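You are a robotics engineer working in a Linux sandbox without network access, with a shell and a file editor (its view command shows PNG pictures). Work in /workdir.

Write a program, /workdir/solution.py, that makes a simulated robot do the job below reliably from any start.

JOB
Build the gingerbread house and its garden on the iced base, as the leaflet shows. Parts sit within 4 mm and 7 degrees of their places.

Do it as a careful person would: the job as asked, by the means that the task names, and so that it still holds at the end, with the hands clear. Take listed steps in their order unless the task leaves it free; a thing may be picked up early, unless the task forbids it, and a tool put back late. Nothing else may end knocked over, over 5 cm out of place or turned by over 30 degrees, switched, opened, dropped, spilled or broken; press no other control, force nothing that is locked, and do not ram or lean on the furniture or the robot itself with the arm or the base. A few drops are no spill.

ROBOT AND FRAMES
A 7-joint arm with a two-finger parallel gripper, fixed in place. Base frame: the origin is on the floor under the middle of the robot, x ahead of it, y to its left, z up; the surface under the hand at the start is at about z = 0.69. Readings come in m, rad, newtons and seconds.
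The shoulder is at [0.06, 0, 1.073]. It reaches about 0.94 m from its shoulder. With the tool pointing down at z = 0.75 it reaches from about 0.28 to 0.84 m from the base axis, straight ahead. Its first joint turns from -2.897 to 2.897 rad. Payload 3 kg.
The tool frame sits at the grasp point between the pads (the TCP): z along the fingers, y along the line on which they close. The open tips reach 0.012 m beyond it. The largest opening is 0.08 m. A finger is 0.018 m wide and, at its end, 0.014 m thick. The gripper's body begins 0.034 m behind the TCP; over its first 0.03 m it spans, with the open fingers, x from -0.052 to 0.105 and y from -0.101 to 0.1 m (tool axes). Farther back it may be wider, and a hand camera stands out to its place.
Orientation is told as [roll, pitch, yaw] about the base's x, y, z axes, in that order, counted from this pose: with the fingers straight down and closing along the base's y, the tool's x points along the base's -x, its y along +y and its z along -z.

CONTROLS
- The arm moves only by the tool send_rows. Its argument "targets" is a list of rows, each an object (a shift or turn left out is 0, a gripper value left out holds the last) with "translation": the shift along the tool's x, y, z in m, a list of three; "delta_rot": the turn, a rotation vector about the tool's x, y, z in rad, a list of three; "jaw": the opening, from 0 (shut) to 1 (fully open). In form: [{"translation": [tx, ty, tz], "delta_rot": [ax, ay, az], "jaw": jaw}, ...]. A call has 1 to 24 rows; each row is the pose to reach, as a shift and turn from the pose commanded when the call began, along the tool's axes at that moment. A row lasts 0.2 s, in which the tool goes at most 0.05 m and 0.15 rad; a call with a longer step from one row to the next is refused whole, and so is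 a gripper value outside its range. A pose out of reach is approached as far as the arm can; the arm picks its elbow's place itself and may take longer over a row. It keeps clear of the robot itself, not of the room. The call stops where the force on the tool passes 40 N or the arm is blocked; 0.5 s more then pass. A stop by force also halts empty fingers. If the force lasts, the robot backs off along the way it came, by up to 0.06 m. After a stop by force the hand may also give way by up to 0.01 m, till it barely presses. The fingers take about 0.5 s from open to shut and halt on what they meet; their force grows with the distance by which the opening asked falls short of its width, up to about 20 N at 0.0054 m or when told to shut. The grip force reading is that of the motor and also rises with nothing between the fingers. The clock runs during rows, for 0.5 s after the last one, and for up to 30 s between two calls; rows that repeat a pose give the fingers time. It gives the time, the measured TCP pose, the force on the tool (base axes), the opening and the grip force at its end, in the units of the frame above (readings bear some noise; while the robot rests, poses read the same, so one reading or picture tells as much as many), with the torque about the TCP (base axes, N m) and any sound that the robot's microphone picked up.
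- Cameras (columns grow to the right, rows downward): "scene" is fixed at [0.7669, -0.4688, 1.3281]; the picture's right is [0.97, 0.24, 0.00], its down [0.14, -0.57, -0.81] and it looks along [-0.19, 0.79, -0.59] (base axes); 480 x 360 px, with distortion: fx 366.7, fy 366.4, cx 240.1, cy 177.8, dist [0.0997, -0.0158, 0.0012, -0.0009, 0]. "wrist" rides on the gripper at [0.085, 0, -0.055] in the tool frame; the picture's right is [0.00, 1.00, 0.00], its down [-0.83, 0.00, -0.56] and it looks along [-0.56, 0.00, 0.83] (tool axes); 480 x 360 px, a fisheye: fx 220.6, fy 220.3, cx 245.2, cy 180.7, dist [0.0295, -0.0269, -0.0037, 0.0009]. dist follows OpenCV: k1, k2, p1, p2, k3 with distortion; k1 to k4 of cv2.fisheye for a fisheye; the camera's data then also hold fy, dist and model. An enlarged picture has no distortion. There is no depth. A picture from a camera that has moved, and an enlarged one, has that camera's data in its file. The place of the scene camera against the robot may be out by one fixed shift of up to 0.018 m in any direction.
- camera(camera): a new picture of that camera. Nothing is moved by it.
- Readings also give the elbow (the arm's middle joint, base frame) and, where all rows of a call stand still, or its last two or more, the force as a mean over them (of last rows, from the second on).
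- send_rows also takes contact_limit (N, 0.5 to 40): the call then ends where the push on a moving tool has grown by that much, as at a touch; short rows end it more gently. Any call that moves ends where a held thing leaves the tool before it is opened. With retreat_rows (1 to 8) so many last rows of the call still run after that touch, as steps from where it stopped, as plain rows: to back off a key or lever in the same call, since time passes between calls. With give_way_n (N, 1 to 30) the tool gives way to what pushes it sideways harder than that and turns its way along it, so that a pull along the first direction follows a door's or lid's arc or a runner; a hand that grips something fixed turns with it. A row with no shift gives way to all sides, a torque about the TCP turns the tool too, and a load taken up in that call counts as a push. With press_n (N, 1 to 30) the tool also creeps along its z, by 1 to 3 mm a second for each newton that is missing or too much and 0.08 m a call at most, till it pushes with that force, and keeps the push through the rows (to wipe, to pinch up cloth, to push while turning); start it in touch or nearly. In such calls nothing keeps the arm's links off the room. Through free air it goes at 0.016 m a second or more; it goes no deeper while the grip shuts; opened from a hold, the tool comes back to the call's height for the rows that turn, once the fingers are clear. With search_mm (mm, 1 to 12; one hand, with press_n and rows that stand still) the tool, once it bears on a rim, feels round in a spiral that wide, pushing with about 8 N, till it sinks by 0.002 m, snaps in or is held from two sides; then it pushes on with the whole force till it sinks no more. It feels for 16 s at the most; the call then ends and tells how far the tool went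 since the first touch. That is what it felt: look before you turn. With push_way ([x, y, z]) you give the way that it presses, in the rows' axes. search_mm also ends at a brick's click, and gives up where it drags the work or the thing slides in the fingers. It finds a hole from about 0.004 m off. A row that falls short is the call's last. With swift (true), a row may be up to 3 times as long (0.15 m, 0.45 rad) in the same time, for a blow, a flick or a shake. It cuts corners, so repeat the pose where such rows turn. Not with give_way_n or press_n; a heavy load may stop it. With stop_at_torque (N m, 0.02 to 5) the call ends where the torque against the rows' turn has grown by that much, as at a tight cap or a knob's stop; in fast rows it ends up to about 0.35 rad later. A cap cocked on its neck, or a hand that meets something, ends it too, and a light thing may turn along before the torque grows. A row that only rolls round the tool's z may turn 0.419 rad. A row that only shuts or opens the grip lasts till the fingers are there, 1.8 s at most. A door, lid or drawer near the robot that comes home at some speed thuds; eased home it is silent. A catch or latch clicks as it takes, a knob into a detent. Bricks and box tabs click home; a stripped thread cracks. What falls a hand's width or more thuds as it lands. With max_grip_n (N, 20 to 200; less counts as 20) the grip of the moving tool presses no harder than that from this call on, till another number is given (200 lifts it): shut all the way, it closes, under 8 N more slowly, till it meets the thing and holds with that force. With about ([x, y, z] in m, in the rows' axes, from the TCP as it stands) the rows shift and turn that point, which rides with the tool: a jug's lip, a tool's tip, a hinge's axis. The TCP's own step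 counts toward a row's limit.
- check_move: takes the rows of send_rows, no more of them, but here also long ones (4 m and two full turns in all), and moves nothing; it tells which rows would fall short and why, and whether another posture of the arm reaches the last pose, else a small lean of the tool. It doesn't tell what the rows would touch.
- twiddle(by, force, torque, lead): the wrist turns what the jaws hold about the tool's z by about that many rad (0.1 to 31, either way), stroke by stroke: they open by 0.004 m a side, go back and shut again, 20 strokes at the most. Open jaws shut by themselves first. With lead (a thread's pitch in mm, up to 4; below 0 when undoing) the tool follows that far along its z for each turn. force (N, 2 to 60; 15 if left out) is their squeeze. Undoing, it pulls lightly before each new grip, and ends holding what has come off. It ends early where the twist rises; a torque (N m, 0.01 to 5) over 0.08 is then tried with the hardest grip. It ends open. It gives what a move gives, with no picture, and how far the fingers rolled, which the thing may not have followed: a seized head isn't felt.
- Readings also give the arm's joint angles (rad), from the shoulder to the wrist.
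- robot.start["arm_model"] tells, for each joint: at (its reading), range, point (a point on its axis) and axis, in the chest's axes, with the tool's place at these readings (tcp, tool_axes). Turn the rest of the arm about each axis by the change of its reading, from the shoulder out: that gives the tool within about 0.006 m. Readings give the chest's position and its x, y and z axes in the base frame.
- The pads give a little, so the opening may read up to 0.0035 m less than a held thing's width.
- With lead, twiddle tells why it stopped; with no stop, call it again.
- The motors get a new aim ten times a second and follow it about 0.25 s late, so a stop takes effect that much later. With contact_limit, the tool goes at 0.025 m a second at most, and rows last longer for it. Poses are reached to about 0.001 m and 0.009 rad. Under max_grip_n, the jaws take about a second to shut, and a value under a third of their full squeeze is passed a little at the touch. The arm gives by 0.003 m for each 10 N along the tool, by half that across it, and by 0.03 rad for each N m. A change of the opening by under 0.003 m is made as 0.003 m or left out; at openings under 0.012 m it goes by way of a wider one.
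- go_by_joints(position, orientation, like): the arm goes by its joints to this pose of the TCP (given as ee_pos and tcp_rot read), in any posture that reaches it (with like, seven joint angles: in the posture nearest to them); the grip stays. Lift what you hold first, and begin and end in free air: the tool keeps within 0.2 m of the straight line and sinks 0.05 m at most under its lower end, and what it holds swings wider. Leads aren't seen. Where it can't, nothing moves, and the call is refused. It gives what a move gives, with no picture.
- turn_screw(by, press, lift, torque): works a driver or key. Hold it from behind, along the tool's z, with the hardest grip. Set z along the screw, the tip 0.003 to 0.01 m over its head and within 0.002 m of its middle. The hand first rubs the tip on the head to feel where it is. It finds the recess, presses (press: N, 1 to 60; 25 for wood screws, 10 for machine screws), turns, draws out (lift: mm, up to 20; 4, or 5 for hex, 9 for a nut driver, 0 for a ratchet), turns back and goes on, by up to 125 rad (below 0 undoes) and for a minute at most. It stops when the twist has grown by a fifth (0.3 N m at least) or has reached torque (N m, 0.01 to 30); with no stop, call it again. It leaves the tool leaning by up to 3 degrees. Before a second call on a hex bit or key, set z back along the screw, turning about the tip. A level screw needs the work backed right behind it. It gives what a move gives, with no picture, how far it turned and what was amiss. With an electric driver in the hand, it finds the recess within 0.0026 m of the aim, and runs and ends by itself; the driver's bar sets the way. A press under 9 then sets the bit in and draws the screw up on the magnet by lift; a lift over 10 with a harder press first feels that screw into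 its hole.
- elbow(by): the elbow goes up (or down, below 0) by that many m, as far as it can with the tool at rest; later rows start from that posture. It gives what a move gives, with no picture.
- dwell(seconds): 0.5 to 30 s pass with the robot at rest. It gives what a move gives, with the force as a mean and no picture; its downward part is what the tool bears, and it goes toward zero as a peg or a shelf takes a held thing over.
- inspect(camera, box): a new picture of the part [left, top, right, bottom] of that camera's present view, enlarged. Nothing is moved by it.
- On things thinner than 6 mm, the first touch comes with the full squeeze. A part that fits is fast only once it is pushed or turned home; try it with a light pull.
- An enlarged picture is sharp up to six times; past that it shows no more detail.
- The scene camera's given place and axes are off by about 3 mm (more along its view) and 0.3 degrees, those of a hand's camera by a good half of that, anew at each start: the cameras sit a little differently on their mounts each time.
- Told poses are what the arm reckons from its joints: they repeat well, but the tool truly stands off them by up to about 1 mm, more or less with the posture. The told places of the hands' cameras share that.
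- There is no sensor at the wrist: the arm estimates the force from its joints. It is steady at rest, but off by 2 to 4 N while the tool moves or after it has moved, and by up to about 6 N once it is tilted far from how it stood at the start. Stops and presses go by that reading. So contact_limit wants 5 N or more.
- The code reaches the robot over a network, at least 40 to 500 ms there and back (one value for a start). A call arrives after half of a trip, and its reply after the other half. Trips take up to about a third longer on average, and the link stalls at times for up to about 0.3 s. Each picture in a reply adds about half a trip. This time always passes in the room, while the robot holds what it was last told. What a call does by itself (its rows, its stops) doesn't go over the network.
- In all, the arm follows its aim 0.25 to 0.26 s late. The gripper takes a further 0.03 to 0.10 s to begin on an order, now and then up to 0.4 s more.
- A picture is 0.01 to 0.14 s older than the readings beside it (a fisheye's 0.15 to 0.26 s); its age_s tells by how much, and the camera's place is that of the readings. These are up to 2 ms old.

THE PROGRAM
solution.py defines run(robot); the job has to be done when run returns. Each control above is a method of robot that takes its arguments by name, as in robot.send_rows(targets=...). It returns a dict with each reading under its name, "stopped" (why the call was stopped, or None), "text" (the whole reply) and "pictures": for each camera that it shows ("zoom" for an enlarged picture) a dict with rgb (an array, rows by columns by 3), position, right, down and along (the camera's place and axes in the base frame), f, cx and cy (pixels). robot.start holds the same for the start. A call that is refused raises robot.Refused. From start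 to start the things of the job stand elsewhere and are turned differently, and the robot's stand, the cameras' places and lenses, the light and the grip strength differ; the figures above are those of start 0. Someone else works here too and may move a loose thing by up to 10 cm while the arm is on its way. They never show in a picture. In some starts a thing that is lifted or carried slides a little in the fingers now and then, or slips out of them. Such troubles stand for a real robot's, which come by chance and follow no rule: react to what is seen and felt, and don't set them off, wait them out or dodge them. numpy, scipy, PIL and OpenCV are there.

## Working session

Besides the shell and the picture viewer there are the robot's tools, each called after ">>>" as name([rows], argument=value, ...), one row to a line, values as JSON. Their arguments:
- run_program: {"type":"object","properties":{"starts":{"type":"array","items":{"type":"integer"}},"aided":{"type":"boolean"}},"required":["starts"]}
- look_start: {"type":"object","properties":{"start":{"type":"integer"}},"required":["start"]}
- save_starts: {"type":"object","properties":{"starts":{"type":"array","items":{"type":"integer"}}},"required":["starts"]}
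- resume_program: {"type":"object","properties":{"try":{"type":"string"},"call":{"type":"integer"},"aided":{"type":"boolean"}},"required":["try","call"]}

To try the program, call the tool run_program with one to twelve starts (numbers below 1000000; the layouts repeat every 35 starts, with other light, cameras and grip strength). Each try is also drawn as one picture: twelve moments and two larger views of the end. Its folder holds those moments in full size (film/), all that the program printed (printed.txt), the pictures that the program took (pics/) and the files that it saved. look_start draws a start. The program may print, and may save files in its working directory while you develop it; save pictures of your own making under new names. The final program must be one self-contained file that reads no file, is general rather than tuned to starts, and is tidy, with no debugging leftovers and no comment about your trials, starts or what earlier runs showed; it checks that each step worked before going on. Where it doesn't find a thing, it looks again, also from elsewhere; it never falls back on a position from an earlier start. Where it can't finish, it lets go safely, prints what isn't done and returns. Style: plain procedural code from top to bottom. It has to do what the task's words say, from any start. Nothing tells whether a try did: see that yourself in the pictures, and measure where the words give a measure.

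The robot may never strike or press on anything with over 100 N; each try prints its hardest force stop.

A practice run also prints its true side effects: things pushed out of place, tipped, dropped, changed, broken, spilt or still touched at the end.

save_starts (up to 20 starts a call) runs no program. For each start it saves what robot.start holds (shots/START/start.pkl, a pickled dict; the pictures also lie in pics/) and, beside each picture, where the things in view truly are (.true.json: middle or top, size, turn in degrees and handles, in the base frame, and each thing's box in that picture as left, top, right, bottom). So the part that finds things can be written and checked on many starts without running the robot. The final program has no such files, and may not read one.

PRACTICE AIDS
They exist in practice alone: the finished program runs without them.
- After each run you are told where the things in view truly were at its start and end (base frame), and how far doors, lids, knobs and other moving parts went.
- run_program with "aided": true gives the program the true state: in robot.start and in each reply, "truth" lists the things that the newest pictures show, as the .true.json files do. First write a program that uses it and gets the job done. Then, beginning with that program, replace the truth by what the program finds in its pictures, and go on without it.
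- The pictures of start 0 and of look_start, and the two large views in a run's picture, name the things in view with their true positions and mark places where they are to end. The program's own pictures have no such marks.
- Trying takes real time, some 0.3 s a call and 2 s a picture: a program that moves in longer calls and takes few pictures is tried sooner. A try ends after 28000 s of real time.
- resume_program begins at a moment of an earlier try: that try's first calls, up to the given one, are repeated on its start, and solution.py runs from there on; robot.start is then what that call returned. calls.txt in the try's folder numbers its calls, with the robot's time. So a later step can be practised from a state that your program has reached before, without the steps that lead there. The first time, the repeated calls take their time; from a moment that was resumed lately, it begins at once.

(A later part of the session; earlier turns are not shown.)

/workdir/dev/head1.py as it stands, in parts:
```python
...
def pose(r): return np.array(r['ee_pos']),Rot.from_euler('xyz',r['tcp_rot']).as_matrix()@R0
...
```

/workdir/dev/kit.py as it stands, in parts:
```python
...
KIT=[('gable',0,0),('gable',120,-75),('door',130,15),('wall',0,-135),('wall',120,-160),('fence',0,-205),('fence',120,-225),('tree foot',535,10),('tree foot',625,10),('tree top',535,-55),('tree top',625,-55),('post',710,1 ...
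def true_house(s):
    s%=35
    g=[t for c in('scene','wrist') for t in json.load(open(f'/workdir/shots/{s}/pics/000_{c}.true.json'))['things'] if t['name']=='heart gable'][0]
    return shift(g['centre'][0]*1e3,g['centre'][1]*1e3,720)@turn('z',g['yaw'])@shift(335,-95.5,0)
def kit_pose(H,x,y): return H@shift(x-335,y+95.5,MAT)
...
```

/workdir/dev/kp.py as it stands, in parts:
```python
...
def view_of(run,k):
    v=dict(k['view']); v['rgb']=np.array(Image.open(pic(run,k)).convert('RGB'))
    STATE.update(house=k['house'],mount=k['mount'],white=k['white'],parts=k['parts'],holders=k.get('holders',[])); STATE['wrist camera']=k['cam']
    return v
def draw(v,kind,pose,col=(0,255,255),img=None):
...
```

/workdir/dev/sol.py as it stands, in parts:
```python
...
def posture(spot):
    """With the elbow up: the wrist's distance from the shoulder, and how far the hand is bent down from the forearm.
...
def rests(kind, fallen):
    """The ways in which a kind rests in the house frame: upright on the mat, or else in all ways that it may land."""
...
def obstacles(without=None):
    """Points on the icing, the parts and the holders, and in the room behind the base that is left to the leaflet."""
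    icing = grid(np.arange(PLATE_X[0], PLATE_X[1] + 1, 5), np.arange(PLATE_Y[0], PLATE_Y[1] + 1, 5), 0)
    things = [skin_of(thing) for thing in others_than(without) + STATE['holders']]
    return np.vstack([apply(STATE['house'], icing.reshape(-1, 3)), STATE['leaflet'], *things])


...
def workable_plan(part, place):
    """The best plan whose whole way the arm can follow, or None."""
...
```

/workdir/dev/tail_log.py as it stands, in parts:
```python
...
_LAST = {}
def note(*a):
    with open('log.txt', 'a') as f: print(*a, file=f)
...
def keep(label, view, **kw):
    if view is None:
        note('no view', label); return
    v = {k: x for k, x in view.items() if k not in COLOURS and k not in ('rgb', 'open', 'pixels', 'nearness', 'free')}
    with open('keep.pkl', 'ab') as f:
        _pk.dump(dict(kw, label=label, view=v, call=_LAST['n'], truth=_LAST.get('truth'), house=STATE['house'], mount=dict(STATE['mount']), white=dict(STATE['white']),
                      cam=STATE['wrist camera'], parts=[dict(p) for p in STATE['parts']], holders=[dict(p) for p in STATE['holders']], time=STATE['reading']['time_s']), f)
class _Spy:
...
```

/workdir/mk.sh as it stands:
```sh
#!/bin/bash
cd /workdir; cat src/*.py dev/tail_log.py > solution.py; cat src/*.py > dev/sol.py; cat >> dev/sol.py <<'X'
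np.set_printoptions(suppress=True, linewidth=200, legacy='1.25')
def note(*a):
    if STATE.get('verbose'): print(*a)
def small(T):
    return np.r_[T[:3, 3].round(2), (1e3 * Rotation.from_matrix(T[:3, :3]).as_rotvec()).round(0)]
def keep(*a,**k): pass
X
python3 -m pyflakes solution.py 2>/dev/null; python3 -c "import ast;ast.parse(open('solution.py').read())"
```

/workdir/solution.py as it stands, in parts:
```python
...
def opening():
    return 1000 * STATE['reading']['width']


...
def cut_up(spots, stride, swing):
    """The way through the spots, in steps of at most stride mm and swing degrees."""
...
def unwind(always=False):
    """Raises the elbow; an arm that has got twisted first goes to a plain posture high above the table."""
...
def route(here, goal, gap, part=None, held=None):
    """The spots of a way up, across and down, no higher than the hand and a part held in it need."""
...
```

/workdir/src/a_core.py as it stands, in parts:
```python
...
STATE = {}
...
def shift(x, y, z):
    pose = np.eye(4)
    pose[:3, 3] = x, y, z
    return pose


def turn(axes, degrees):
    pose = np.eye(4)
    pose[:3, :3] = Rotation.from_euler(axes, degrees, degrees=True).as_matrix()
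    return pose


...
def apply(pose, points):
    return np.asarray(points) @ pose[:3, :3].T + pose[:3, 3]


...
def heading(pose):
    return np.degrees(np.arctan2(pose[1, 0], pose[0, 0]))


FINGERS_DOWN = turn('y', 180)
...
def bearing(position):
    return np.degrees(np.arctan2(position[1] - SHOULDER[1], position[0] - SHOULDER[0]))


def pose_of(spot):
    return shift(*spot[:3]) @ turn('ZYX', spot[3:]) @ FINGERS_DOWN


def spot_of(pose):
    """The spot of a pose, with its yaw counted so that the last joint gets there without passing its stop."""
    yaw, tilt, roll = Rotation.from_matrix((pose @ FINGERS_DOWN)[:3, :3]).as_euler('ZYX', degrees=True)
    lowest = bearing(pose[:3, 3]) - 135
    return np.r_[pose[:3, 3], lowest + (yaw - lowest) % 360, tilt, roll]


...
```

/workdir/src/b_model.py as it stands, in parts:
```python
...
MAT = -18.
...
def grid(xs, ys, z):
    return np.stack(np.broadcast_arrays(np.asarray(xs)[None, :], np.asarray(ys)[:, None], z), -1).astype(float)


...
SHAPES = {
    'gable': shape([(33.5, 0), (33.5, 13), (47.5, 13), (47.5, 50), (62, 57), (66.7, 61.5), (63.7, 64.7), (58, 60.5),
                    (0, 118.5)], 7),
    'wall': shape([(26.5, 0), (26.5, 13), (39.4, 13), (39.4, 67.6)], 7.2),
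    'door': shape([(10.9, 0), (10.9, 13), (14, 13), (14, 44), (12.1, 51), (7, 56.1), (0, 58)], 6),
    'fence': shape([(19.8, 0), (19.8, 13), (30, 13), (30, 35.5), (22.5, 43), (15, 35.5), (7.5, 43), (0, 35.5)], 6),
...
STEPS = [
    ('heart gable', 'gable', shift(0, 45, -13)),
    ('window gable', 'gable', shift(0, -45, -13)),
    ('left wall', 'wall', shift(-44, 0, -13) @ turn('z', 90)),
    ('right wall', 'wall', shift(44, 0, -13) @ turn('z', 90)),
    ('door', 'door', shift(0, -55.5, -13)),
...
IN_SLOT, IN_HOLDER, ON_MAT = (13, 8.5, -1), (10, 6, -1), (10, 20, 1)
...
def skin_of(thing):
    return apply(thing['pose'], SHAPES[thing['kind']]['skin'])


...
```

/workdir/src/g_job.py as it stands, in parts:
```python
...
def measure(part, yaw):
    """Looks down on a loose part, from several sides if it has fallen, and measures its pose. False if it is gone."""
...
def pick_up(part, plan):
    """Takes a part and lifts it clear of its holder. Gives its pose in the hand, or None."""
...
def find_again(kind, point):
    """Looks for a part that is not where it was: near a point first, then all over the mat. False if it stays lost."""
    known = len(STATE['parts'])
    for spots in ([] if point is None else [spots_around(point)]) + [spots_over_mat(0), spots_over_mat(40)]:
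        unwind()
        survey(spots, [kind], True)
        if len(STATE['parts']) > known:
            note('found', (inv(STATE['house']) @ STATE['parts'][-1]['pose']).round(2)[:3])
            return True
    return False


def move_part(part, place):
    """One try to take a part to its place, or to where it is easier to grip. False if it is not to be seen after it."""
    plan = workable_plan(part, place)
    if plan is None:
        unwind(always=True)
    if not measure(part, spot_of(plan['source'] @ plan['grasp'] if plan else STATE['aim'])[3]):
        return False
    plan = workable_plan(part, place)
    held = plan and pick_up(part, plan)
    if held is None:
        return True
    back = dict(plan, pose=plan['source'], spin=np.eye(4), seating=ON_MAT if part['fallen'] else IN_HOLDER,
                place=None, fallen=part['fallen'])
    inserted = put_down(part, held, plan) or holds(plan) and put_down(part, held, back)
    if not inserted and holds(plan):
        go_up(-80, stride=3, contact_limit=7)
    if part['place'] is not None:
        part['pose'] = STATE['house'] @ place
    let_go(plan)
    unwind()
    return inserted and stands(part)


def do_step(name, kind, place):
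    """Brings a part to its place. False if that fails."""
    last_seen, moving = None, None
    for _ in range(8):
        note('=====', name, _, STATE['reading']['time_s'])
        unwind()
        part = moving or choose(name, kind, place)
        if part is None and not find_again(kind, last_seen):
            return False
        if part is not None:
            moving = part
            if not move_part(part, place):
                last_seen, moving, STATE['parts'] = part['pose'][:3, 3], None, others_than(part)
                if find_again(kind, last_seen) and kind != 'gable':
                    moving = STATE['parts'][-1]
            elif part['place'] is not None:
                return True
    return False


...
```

```bash
cd /workdir && python3 - <<'X'
def sub(f,a,b):
    s=open(f).read(); assert s.count(a)==1,(f,a,s.count(a)); open(f,'w').write(s.replace(a,b))
sub('src/a_core.py',"""    yaw, tilt, roll = Rotation.from_matrix((pose @ FINGERS_DOWN)[:3, :3]).as_euler('ZYX', degrees=True)
    lowest = bearing(pose[:3, 3]) - 135
    return np.r_[pose[:3, 3], lowest + (yaw - lowest) % 360, tilt, roll]""","""    axes, lowest = pose @ FINGERS_DOWN, bearing(pose[:3, 3]) - 135
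    tilt, roll = np.degrees(np.arctan2([-axes[2, 0], axes[2, 1]], [np.hypot(*axes[2, 1:3]), axes[2, 2]]))
    return np.array([*pose[:3, 3], lowest + (heading(axes) - lowest) % 360, tilt, roll])""")
X
./mk.sh; cat > dev/t19.py <<'X'
from kit import *
import sys,time,sol
from scipy.spatial import cKDTree
sol.reachable=lambda *spots: all(posture(s)[1]>-36 and 240<posture(s)[0]<717 for s in spots)
rng=np.random.default_rng(int(sys.argv[1])); N=int(sys.argv[2])
for n in map(int,sys.argv[3:]):
  name,kind,place=STEPS[n]
  for trial in range(N):
    s=int(rng.integers(20));H=STATE['house']=true_house(s);STATE['aim']=pose_of([450,100,950,0,0,0])
    STATE['parts']=[dict(kind=k,pose=kit_pose(H,x,y),place=None,fallen=False,pink=.4*(x==0)) for k,x,y in KIT+[('yellow gumdrop',60,-285)]]
    STATE['holders']=[{'kind':p['kind']+' holder','pose':p['pose']} for p in STATE['parts'] if p['kind']+' holder' in SHAPES]
    STATE['mat']=np.array([[-420,-235],[420,-235],[420,140],[-420,140]],np.float32)[:,None]
    board = grid(np.arange(-160, 161, 10), np.arange(0, 290, 10), 0).reshape(-1, 3)
    STATE['leaflet'] = apply(STATE['house'] @ shift(0, 135, MAT) @ turn('x', 72), board)
    for _,k,p in STEPS[:n+1]:
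        part=[q for q in STATE['parts'] if q['kind']==k and q['place'] is None][0]
        if _!=name: part['pose']=H@p;part['place']=p
    src=(inv(H)@part['pose'])[:3,3]; tree=cKDTree(obstacles(part))
    R=rests(kind,True)
    while True:
        t=rng.random(); xy=src[:2]*t+place[:2,3]*(1-t)+rng.normal(0,25,2)
        on=abs(xy[0])<130 and -135<xy[1]<65
        r=rng.choice([0]*6+list(range(3,len(R),2)))+on
        part['pose']=H@shift(*xy,0)@turn('z',rng.random()*360)@R[r]; part['fallen']=True
        sk=skin_of(part); hs=apply(inv(H),sk)
        inside=(abs(hs[:,0])<131)&(hs[:,1]>-136)&(hs[:,1]<66)
        up=sk[hs[:,2]>hs[:,2].min()+2]
        if (inside.all() if on else not inside.any()) and tree.query(up)[0].min()>1.5 and not (n>3 and abs(xy).max()<45): break
    o=[];t0=time.time()
    for hop in range(4):
        pl=workable_plan(part,place)
        if pl is None: o.append('NO PLAN');break
        A,B=spot_of(pl['source']@pl['grasp']),spot_of(pl['pose']@pl['spin']@pl['grasp'])
        o.append('w%d t%d>%d c%.0f %s'%(pl['width'],A[4],B[4],pl['cost'],'FINAL' if pl['place'] is not None else ('mat%s'%(inv(H)@pl['pose'])[:2,3].round() if pl['seating']==ON_MAT else 'holder')))
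        part.update(pose=pl['pose']@pl['spin'],fallen=pl['fallen'])
        if pl['place'] is not None: break
    print(name,s,xy.round(),'rest',r,' | '.join(o),'%.0fs'%(time.time()-t0),flush=True)
X
cd dev; (timeout 550 python3 t19.py 1 6 3 4 5 7 18 9 11 > /tmp/o1.txt 2>&1 &  timeout 550 python3 t19.py 2 8 12 13 15 > /tmp/o2.txt 2>&1; wait); cat /tmp/o1.txt /tmp/o2.txt
```

```text
right wall 9 [-169.  -57.] rest 5 NO PLAN 1s
right wall 1 [-110.  -25.] rest 6 NO PLAN 1s
right wall 12 [ 71. -29.] rest 6 NO PLAN 1s
right wall 1 [21. -6.] rest 4 w8 t45>45 c15 holder | w8 t0>0 c3 FINAL 3s
right wall 19 [-83.  -0.] rest 4 w8 t0>0 c4 FINAL 1s
right wall 4 [-92. -18.] rest 8 w8 t65>-24 c3 holder | w8 t0>0 c3 FINAL 1s
door 4 [   9. -105.] rest 4 w6 t-38>-38 c14 holder | w28 t29>29 c24 FINAL 2s
door 18 [-99.  34.] rest 1 NO PLAN 8s
door 17 [-104.  -51.] rest 1 w58 t29>29 c22 mat[-291.   20.] | w28 t50>-39 c25 holder | w28 t29>29 c20 FINAL 9s
door 19 [-154.   88.] rest 0 NO PLAN 6s
door 14 [-118.   89.] rest 0 NO PLAN 7s
door 10 [-165.   82.] rest 0 w28 t0>0 c17 mat[-291.   20.] | w28 t50>-39 c22 holder | w28 t29>29 c18 FINAL 8s
left tree foot 10 [184. 145.] rest 5 NO PLAN 1s
left tree foot 4 [139.  84.] rest 5 NO PLAN 1s
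left tree foot 16 [133.  96.] rest 0 NO PLAN 1s
left tree foot 7 [104. 122.] rest 0 NO PLAN 1s
left tree foot 18 [18. 75.] rest 3 NO PLAN 5s
left tree foot 17 [-107.  -16.] rest 6 NO PLAN 1s
left tree top 6 [133.  79.] rest 3 w6 t0>0 c1 FINAL 0s
left tree top 17 [206.  -4.] rest 0 NO PLAN 1s
left tree top 3 [179.   2.] rest 5 NO PLAN 1s
left tree top 5 [-65.  13.] rest 4 NO PLAN 2s
left tree top 1 [-80. -22.] rest 1 NO PLAN 1s
left tree top 6 [172.  -3.] rest 0 NO PLAN 1s
right fence 3 [-106. -156.] rest 7 NO PLAN 13s
right fence 7 [-161. -139.] rest 7 NO PLAN 13s
right fence 0 [-84. -79.] rest 8 NO PLAN 9s
right fence 11 [-161. -163.] rest 5 NO PLAN 7s
right fence 12 [-183. -165.] rest 3 w6 t11>11 c1 FINAL 0s
right fence 18 [ -17. -102.] rest 4 NO PLAN 13s
left roof panel 19 [ 189. -100.] rest 0 w22 t0>44 c1 FINAL 0s
left roof panel 9 [207. -36.] rest 0 w22 t0>44 c1 FINAL 0s
left roof panel 1 [200. -85.] rest 0 w22 t0>44 c1 FINAL 0s
left roof panel 13 [203. -45.] rest 0 w22 t0>-45 c0 FINAL 0s
left roof panel 3 [193. -96.] rest 0 w22 t0>44 c1 FINAL 0s
left roof panel 7 [217. -89.] rest 0 w22 t0>-45 c1 FINAL 0s
ridge stick 13 [ -1. -89.] rest 1 NO PLAN 11s
ridge stick 5 [-16. -74.] rest 1 NO PLAN 12s
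ridge stick 10 [ 18. -88.] rest 1 NO PLAN 11s
ridge stick 17 [-36. -97.] rest 1 w12 t0>0 c20 FINAL 1s
ridge stick 11 [ 47. -90.] rest 1 NO PLAN 11s
ridge stick 10 [  -2. -188.] rest 0 w12 t0>0 c3 FINAL 0s
red gumdrop 16 [ -44. -163.] rest 0 w17 t0>0 c19 mat[ 339. -166.] | w17 t-29>60 c10 FINAL 78s
red gumdrop 16 [-37. -81.] rest 1 NO PLAN 79s
red gumdrop 6 [ -72. -103.] rest 1 w17 t-15>-15 c20 mat[ 339. -166.] | w17 t-29>60 c10 FINAL 72s
red gumdrop 4 [  88. -182.] rest 0 w17 t-29>60 c10 FINAL 2s
red gumdrop 6 [  18. -118.] rest 1 w29 t45>0 c39 mat[ 339. -166.] | w17 t-29>60 c10 FINAL 57s
red gumdrop 18 [ -39. -167.] rest 5 w17 t60>-29 c19 mat[ 329. -170.] | w17 t-29>60 c10 FINAL 44s
red gumdrop 19 [ 113. -157.] rest 0 w17 t-29>-29 c26 mat[ 349. -130.] | w17 t-29>60 c10 FINAL 99s
red gumdrop 9 [  33. -158.] rest 0 w17 t0>0 c14 mat[ 329. -170.] | w17 t-29>60 c9 FINAL 50s
yellow gumdrop 9 [-188. -178.] rest 5 w17 t60>-29 c22 mat[ 339. -165.] | w17 t-29>60 c14 FINAL 34s
```

```bash
cd /workdir && cat > dev/tail_drop.py <<'X'
# DEV: deliberate drops, to practise the recovery
_DROP = {'rows': None, 'step': None}
_travel, _do_step, _getattr = travel, do_step, _Spy.__getattr__
def travel(goal, gap=None, part=None, held=None):
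    if part is not None and _DROP['step']:
        here = spot_of(STATE['aim'])
        _DROP['rows'] = int(_DROP['rng'].integers(len(cut_up([here, *route(here, goal, opening(), part, held)], 44, 7.5)) - 1))
        _DROP['step'] = None
    return _travel(goal, gap, part, held)
def _drop_getattr(self, name):
    call = _getattr(self, name)
    def dropping(**kw):
        k = _DROP['rows']
        if name != 'send_rows' or k is None: return call(**kw)
        if k >= len(kw['targets']):
            _DROP['rows'] -= len(kw['targets']); return call(**kw)
        _DROP['rows'] = None
        call(targets=kw['targets'][:k] + [dict(r, jaw=(opening() + 4) / 80) for r in kw['targets'][k:k + 2]])
        r = call(targets=[{'jaw': 0}] * 3)
        note('DROPPED in row', k)
        return dict(r, stopped='dropped')
    return dropping
_Spy.__getattr__ = _drop_getattr
def do_step(name, kind, place):
    if 'rng' not in _DROP:
        _DROP['rng'] = np.random.default_rng(int(STATE['robot'].start['pictures']['wrist']['rgb'].sum()) + SEED)
        note('mat', STATE['mat'].reshape(-1, 2).min(0), STATE['mat'].reshape(-1, 2).max(0))
    _DROP['step'] = _DROP['rng'].random() < CHANCE.get(kind, 0)
    drop = _DROP['step']
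    ok = _do_step(name, kind, place)
    note('RESULT', name, 'dropped' if drop else 'plain', ok)
    return True
SEED = 0
CHANCE = {'wall': .2, 'door': 1, 'tree foot': 0, 'tree top': .15, 'roof panel': .5, 'ridge stick': 1, 'red gumdrop': .7, 'yellow gumdrop': .7, 'purple gumdrop': .7, 'post': .4, 'fence': .3}
X
cat > mkdrop.sh <<'X'
#!/bin/bash
cd /workdir; ./mk.sh; cat dev/tail_drop.py >> solution.py
X
chmod +x mkdrop.sh; python3 - <<'X'
def sub(f,a,b):
    s=open(f).read(); assert s.count(a)==1,(f,a,s.count(a)); open(f,'w').write(s.replace(a,b))
sub('dev/tail_log.py',"holders=[dict(p) for p in STATE['holders']],","holders=[dict(p) for p in STATE['holders']], mat=STATE.get('mat'), leaflet=STATE.get('leaflet'),")
sub('dev/kp.py',"STATE['wrist camera']=k['cam']","STATE['wrist camera']=k['cam']\n    if k.get('mat') is not None: STATE.update(mat=k['mat'],leaflet=k['leaflet'])")
s=open('src/g_job.py').read()
s=s.replace("    for _ in range(8):\n        note('====='","    for _ in range(6):\n        note('====='")
s=s.replace("""    plan = workable_plan(part, place)
    if plan is None:
        unwind(always=True)
    if not measure(part, spot_of(plan['source'] @ plan['grasp'] if plan else STATE['aim'])[3]):
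        return False
    plan = workable_plan(part, place)
    held = plan and pick_up(part, plan)
    if held is None:
        return True
""","""    plan = None if part['fallen'] else workable_plan(part, place)
    if plan is None:
        unwind(always=True)
    if not measure(part, spot_of(plan['source'] @ plan['grasp'])[3] if plan else bearing(part['pose'][:3, 3]) + 45):
        return False
    plan = workable_plan(part, place)
    if plan is None: _LAST['noplan'] = _LAST.get('noplan', 0) + 1
    held = plan and pick_up(part, plan)
    if held is None:
        return True
""")
s=s.replace("""        unwind()
        part = moving or""","""        if _LAST.pop('noplan', 0): return False
        unwind()
        part = moving or""")
open('src/g_job.py','w').write(s)
X
sed -i 's/^def keep(\*a,\*\*k): pass/def keep(*a,**k): pass\n_LAST={}/' mk.sh; ./mkdrop.sh
```

```text
(no output)
```

>>> run_program(starts=[2,7,8,15,16,17], aided=true)

```text
start 2: the program ran to its end; ended at 1491 s after 1051 calls; force stops 0; side effects: none; picture: runs/016_start2/film.png
truly, at the start (base frame, m): heart gable middle [0.367, 0.544, 0.762], turned -45.0 degrees; window gable middle [0.399, 0.406, 0.762], turned -45.0 degrees; house wall middle [0.271, 0.448, 0.736], turned -45.0 degrees; fence piece middle [0.222, 0.399, 0.724], turned -45.0 degrees; tree foot middle [0.752, 0.173, 0.736], turned -45.0 degrees; house wall middle [0.339, 0.346, 0.736], turned -45.0 degrees; fence piece middle [0.293, 0.3, 0.724], turned -45.0 degrees; tree foot middle [0.816, 0.109, 0.736], turned -45.0 degrees; chocolate door middle [0.469, 0.463, 0.731], turned -45.0 degrees; tree top middle [0.706, 0.127, 0.739], turned -45.0 degrees; candy post middle [0.876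, 0.049, 0.737], turned -45.0 degrees; roof panel middle [0.629, 0.042, 0.714], turned -45.0 degrees; tree top middle [0.77, 0.063, 0.739], turned -45.0 degrees; candy post middle [0.83, 0.003, 0.737], turned -45.0 degrees; roof panel middle [0.71, -0.039, 0.714], turned -45.0 degrees; red gumdrop middle [0.48, 0.028, 0.716], turned -45.0 degrees
truly, at the end (base frame, m): heart gable middle [0.568, 0.272, 0.767], turned -45.0 degrees; window gable middle [0.505, 0.208, 0.767], turned -45.0 degrees; house wall middle [0.568, 0.208, 0.741], turned -135.0 degrees; fence piece middle [0.517, 0.092, 0.729], turned -45.0 degrees; tree foot middle [0.618, 0.18, 0.741], turned -45.0 degrees; fence piece middle [0.404, 0.234, 0.723], turned -45.0 degrees; tree foot middle [0.477, 0.321, 0.741], turned -45.0 degrees; chocolate door middle [0.358, 0.354, 0.714], turned 98.0 degrees; tree top middle [0.476, 0.321, 0.757], turned -135.0 degrees; candy post middle [0.478, 0.131, 0.742], turned 29.0 degrees; roof panel middle [0.563, 0.213, 0.805], turned -45.0 degrees; tree top middle [0.619, 0.18, 0.757], turned 45.0 degrees; candy post middle [0.427, 0.182, 0.742], turned -61.0 degrees; roof panel middle [0.509, 0.266, 0.805], turned -45.0 degrees; red gumdrop middle [0.424, 0.26, 0.721], turned 2.0 degrees; yellow gumdrop middle [0.473, 0.176, 0.721], turned -149.0 degrees
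The house and its garden are built.

start 7: the program ran to its end; ended at 1864 s after 1290 calls; force stops 0; side effects: none; picture: runs/016_start7/film.png
truly, at the start (base frame, m): heart gable middle [0.594, 0.075, 0.762], turned -90.0 degrees; window gable middle [0.519, -0.045, 0.762], turned -90.0 degrees; house wall middle [0.459, 0.075, 0.736], turned -90.0 degrees; fence piece middle [0.389, 0.075, 0.724], turned -90.0 degrees; tree foot middle [0.604, -0.46, 0.736], turned -90.0 degrees; house wall middle [0.434, -0.045, 0.736], turned -90.0 degrees; fence piece middle [0.369, -0.045, 0.724], turned -90.0 degrees; tree foot middle [0.604, -0.55, 0.736], turned -90.0 degrees; chocolate door middle [0.609, -0.055, 0.731], turned -90.0 degrees; tree top middle [0.539, -0.46, 0.739], turned -90.0 degrees; candy post middle [0.604, -0.635, 0.737], turned -90.0 degrees; roof panel middle [0.424, -0.465, 0.714], turned -90.0 degrees; tree top middle [0.539, -0.55, 0.739], turned -90.0 degrees; candy post middle [0.539, -0.635, 0.737], turned -90.0 degrees; roof panel middle [0.424, -0.58, 0.714], turned -90.0 degrees; red gumdrop middle [0.309, -0.37, 0.716], turned -90.0 degrees
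truly, at the end (base frame, m): heart gable middle [0.544, -0.26, 0.767], turned -90.0 degrees; window gable middle [0.453, -0.26, 0.767], turned -90.0 degrees; house wall middle [0.499, -0.304, 0.741], turned -180.0 degrees; fence piece middle [0.381, -0.17, 0.729], turned -90.0 degrees; tree foot middle [0.514, -0.36, 0.741], turned -90.0 degrees; fence piece middle [0.381, -0.35, 0.729], turned -90.0 degrees; tree foot middle [0.514, -0.16, 0.741], turned -90.0 degrees; chocolate door middle [0.579, -0.078, 0.711], turned -36.0 degrees; tree top middle [0.514, -0.36, 0.757], turned -180.0 degrees; candy post middle [0.381, -0.224, 0.742], turned -35.0 degrees; roof panel middle [0.498, -0.222, 0.805], turned -90.0 degrees; tree top middle [0.503, -0.441, 0.704], turned -7.0 degrees; candy post middle [0.381, -0.296, 0.742], turned -31.0 degrees; roof panel middle [0.5, -0.298, 0.805], turned -90.0 degrees; red gumdrop middle [0.434, -0.165, 0.721], turned -140.0 degrees; yellow gumdrop middle [0.409, -0.26, 0.721], turned 143.0 degrees
The house and its garden are built.

start 8: the program ran to its end; ended at 2912 s after 2088 calls; force stops 1, the hardest at 40 N; side effects: none; picture: runs/016_start8/film.png
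truly, at the start (base frame, m): heart gable middle [0.438, 0.473, 0.762], turned -45.0 degrees; window gable middle [0.469, 0.335, 0.762], turned -45.0 degrees; house wall middle [0.342, 0.378, 0.736], turned -45.0 degrees; fence piece middle [0.293, 0.328, 0.724], turned -45.0 degrees; tree foot middle [0.823, 0.102, 0.736], turned -45.0 degrees; house wall middle [0.409, 0.275, 0.736], turned -45.0 degrees; fence piece middle [0.363, 0.229, 0.724], turned -45.0 degrees; tree foot middle [0.887, 0.038, 0.736], turned -45.0 degrees; chocolate door middle [0.54, 0.392, 0.731], turned -45.0 degrees; tree top middle [0.777, 0.056, 0.739], turned -45.0 degrees; candy post middle [0.947, -0.022, 0.737], turned -45.0 degrees; roof panel middle [0.699, -0.029, 0.714], turned -45.0 degrees; tree top middle [0.841, -0.008, 0.739], turned -45.0 degrees; candy post middle [0.901, -0.068, 0.737], turned -45.0 degrees; roof panel middle [0.781, -0.11, 0.714], turned -45.0 degrees; red gumdrop middle [0.551, -0.043, 0.716], turned -45.0 degrees
truly, at the end (base frame, m): heart gable middle [0.639, 0.201, 0.766], turned -45.0 degrees; window gable middle [0.572, 0.133, 0.766], turned -45.0 degrees; house wall middle [0.342, 0.378, 0.736], turned -45.0 degrees; fence piece middle [0.292, 0.328, 0.724], turned -45.0 degrees; tree foot middle [0.688, 0.109, 0.74], turned -45.0 degrees; house wall middle [0.467, 0.29, 0.714], turned -66.0 degrees; fence piece middle [0.364, 0.229, 0.724], turned -45.0 degrees; chocolate door middle [0.541, 0.391, 0.731], turned -45.0 degrees; tree top middle [0.688, 0.108, 0.757], turned 45.0 degrees; candy post middle [0.498, 0.111, 0.742], turned -109.0 degrees; roof panel middle [0.529, 0.253, 0.736], turned 85.0 degrees; tree top middle [0.462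, 0.245, 0.712], turned 135.0 degrees; candy post middle [0.826, -0.069, 0.709], turned -70.0 degrees; roof panel middle [0.625, 0.302, 0.723], turned -17.0 degrees; red gumdrop middle [0.494, 0.191, 0.721], turned -30.0 degrees; yellow gumdrop middle [0.544, 0.106, 0.721], turned -103.0 degrees
The house and its garden are built.

start 15: the program ran to its end; ended at 2590 s after 1746 calls; force stops 0; side effects: none; picture: runs/016_start15/film.png
truly, at the start (base frame, m): heart gable middle [0.402, 0.579, 0.762], turned -45.0 degrees; window gable middle [0.434, 0.441, 0.762], turned -45.0 degrees; house wall middle [0.307, 0.484, 0.736], turned -45.0 degrees; fence piece middle [0.257, 0.434, 0.724], turned -45.0 degrees; tree foot middle [0.788, 0.208, 0.736], turned -45.0 degrees; house wall middle [0.374, 0.381, 0.736], turned -45.0 degrees; fence piece middle [0.328, 0.335, 0.724], turned -45.0 degrees; tree foot middle [0.851, 0.144, 0.736], turned -45.0 degrees; chocolate door middle [0.505, 0.498, 0.731], turned -45.0 degrees; tree top middle [0.742, 0.162, 0.739], turned -45.0 degrees; candy post middle [0.911, 0.084, 0.737], turned -45.0 degrees; roof panel middle [0.664, 0.077, 0.714], turned -45.0 degrees; tree top middle [0.805, 0.098, 0.739], turned -45.0 degrees; candy post middle [0.865, 0.038, 0.737], turned -45.0 degrees; roof panel middle [0.745, -0.004, 0.714], turned -45.0 degrees; red gumdrop middle [0.515, 0.063, 0.716], turned -45.0 degrees
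truly, at the end (base frame, m): heart gable middle [0.604, 0.307, 0.767], turned -45.0 degrees; window gable middle [0.54, 0.243, 0.767], turned -45.0 degrees; house wall middle [0.541, 0.306, 0.741], turned -135.0 degrees; fence piece middle [0.552, 0.128, 0.729], turned 136.0 degrees; tree foot middle [0.653, 0.215, 0.741], turned -45.0 degrees; house wall middle [0.422, 0.322, 0.721], turned -174.0 degrees; fence piece middle [0.425, 0.255, 0.729], turned -45.0 degrees; tree foot middle [0.512, 0.356, 0.741], turned -45.0 degrees; chocolate door middle [0.487, 0.256, 0.734], turned 43.0 degrees; tree top middle [0.653, 0.215, 0.757], turned 45.0 degrees; candy post middle [0.545, 0.154, 0.727], turned 72.0 degrees; roof panel middle [0.598, 0.247, 0.805], turned -45.0 degrees; tree top middle [0.512, 0.356, 0.757], turned 45.0 degrees; candy post middle [0.464, 0.217, 0.742], turned -51.0 degrees; roof panel middle [0.544, 0.301, 0.805], turned -45.0 degrees; red gumdrop middle [0.515, 0.063, 0.716], turned -45.0 degrees
The house and its garden are built.

start 16: the program ran to its end; ended at 4038 s after 3028 calls; force stops 0; side effects: none; picture: runs/016_start16/film.png
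truly, at the start (base frame, m): heart gable middle [0.402, 0.579, 0.762], turned -45.0 degrees; window gable middle [0.434, 0.441, 0.762], turned -45.0 degrees; house wall middle [0.307, 0.484, 0.736], turned -45.0 degrees; fence piece middle [0.257, 0.434, 0.724], turned -45.0 degrees; tree foot middle [0.788, 0.208, 0.736], turned -45.0 degrees; house wall middle [0.374, 0.381, 0.736], turned -45.0 degrees; fence piece middle [0.328, 0.335, 0.724], turned -45.0 degrees; tree foot middle [0.851, 0.144, 0.736], turned -45.0 degrees; chocolate door middle [0.505, 0.498, 0.731], turned -45.0 degrees; tree top middle [0.742, 0.162, 0.739], turned -45.0 degrees; candy post middle [0.911, 0.084, 0.737], turned -45.0 degrees; roof panel middle [0.664, 0.077, 0.714], turned -45.0 degrees; tree top middle [0.805, 0.098, 0.739], turned -45.0 degrees; candy post middle [0.865, 0.038, 0.737], turned -45.0 degrees; roof panel middle [0.745, -0.004, 0.714], turned -45.0 degrees; red gumdrop middle [0.515, 0.063, 0.716], turned -45.0 degrees
truly, at the end (base frame, m): heart gable middle [0.605, 0.309, 0.767], turned -45.0 degrees; window gable middle [0.538, 0.241, 0.767], turned -45.0 degrees; house wall middle [0.539, 0.308, 0.741], turned -135.0 degrees; fence piece middle [0.551, 0.128, 0.729], turned -45.0 degrees; tree foot middle [0.653, 0.215, 0.741], turned -45.0 degrees; house wall middle [0.604, 0.243, 0.741], turned -135.0 degrees; fence piece middle [0.424, 0.256, 0.729], turned -45.0 degrees; tree foot middle [0.512, 0.357, 0.741], turned -45.0 degrees; chocolate door middle [0.482, 0.476, 0.711], turned -45.0 degrees; tree top middle [0.512, 0.356, 0.757], turned -135.0 degrees; candy post middle [0.512, 0.065, 0.709], turned -138.0 degrees; roof panel middle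 [0.625, 0.134, 0.73], turned 29.0 degrees; tree top middle [0.653, 0.215, 0.757], turned -124.0 degrees; candy post middle [0.462, 0.218, 0.742], turned -76.0 degrees; roof panel middle [0.723, 0.145, 0.715], turned 126.0 degrees; red gumdrop middle [0.459, 0.297, 0.721], turned -38.0 degrees
The house and its garden are built.

start 17: the program ran to its end; ended at 2455 s after 1510 calls; force stops 0; side effects: none; picture: runs/016_start17/film.png
truly, at the start (base frame, m): heart gable middle [0.402, 0.508, 0.762], turned -45.0 degrees; window gable middle [0.434, 0.371, 0.762], turned -45.0 degrees; house wall middle [0.307, 0.413, 0.736], turned -45.0 degrees; fence piece middle [0.257, 0.364, 0.724], turned -45.0 degrees; tree foot middle [0.788, 0.137, 0.736], turned -45.0 degrees; house wall middle [0.374, 0.31, 0.736], turned -45.0 degrees; fence piece middle [0.328, 0.265, 0.724], turned -45.0 degrees; tree foot middle [0.851, 0.074, 0.736], turned -45.0 degrees; chocolate door middle [0.505, 0.427, 0.731], turned -45.0 degrees; tree top middle [0.742, 0.091, 0.739], turned -45.0 degrees; candy post middle [0.911, 0.014, 0.737], turned -45.0 degrees; roof panel middle [0.664, 0.006, 0.714], turned -45.0 degrees; tree top middle [0.805, 0.028, 0.739], turned -45.0 degrees; candy post middle [0.866, -0.032, 0.737], turned -45.0 degrees; roof panel middle [0.745, -0.075, 0.714], turned -45.0 degrees; red gumdrop middle [0.515, -0.008, 0.716], turned -45.0 degrees
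truly, at the end (base frame, m): heart gable middle [0.604, 0.236, 0.767], turned -45.0 degrees; window gable middle [0.54, 0.173, 0.767], turned -45.0 degrees; house wall middle [0.603, 0.173, 0.741], turned -135.0 degrees; fence piece middle [0.425, 0.184, 0.729], turned 135.0 degrees; tree foot middle [0.654, 0.144, 0.741], turned -45.0 degrees; fence piece middle [0.552, 0.058, 0.729], turned -45.0 degrees; tree foot middle [0.512, 0.286, 0.741], turned -45.0 degrees; chocolate door middle [0.479, 0.271, 0.734], turned 21.0 degrees; tree top middle [0.511, 0.286, 0.757], turned -135.0 degrees; candy post middle [0.463, 0.147, 0.742], turned 20.0 degrees; roof panel middle [0.545, 0.232, 0.805], turned -45.0 degrees; tree top middle [0.654, 0.145, 0.757], turned 45.0 degrees; candy post middle [0.645, 0.02, 0.709], turned 84.0 degrees; roof panel middle [0.599, 0.177, 0.805], turned -45.0 degrees; red gumdrop middle [0.459, 0.225, 0.721], turned -92.0 degrees; yellow gumdrop middle [0.508, 0.14, 0.721], turned 179.0 degrees
The house and its garden are built.
```

```bash
cd /workdir; ls; ls runs | tail -20; wc -l src/*.py; cat mk.sh mkdrop.sh
```

```text
dev
lay.py
mk.sh
mkdrop.sh
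mont.py
pics
runs
shots
solution.py
src
start0
014_start1
014_start5
015_start1
015_start10
015_start12
015_start13
015_start14
015_start2
015_start3
015_start4
015_start6
015_start7
015_start8
015_start9
016_start15
016_start16
016_start17
016_start2
016_start7
016_start8
   79 src/a_core.py
  187 src/b_model.py
  155 src/c_arm.py
  161 src/d_base.py
  235 src/e_find.py
  208 src/f_plan.py
  301 src/g_job.py
 1326 total
#!/bin/bash
cd /workdir; cat src/*.py dev/tail_log.py > solution.py; cat src/*.py > dev/sol.py; cat >> dev/sol.py <<'X'
np.set_printoptions(suppress=True, linewidth=200, legacy='1.25')
def note(*a):
    if STATE.get('verbose'): print(*a)
def small(T):
    return np.r_[T[:3, 3].round(2), (1e3 * Rotation.from_matrix(T[:3, :3]).as_rotvec()).round(0)]
def keep(*a,**k): pass
_LAST={}
X
python3 -m pyflakes solution.py 2>/dev/null; python3 -c "import ast;ast.parse(open('solution.py').read())"
#!/bin/bash
cd /workdir; ./mk.sh; cat dev/tail_drop.py >> solution.py
```

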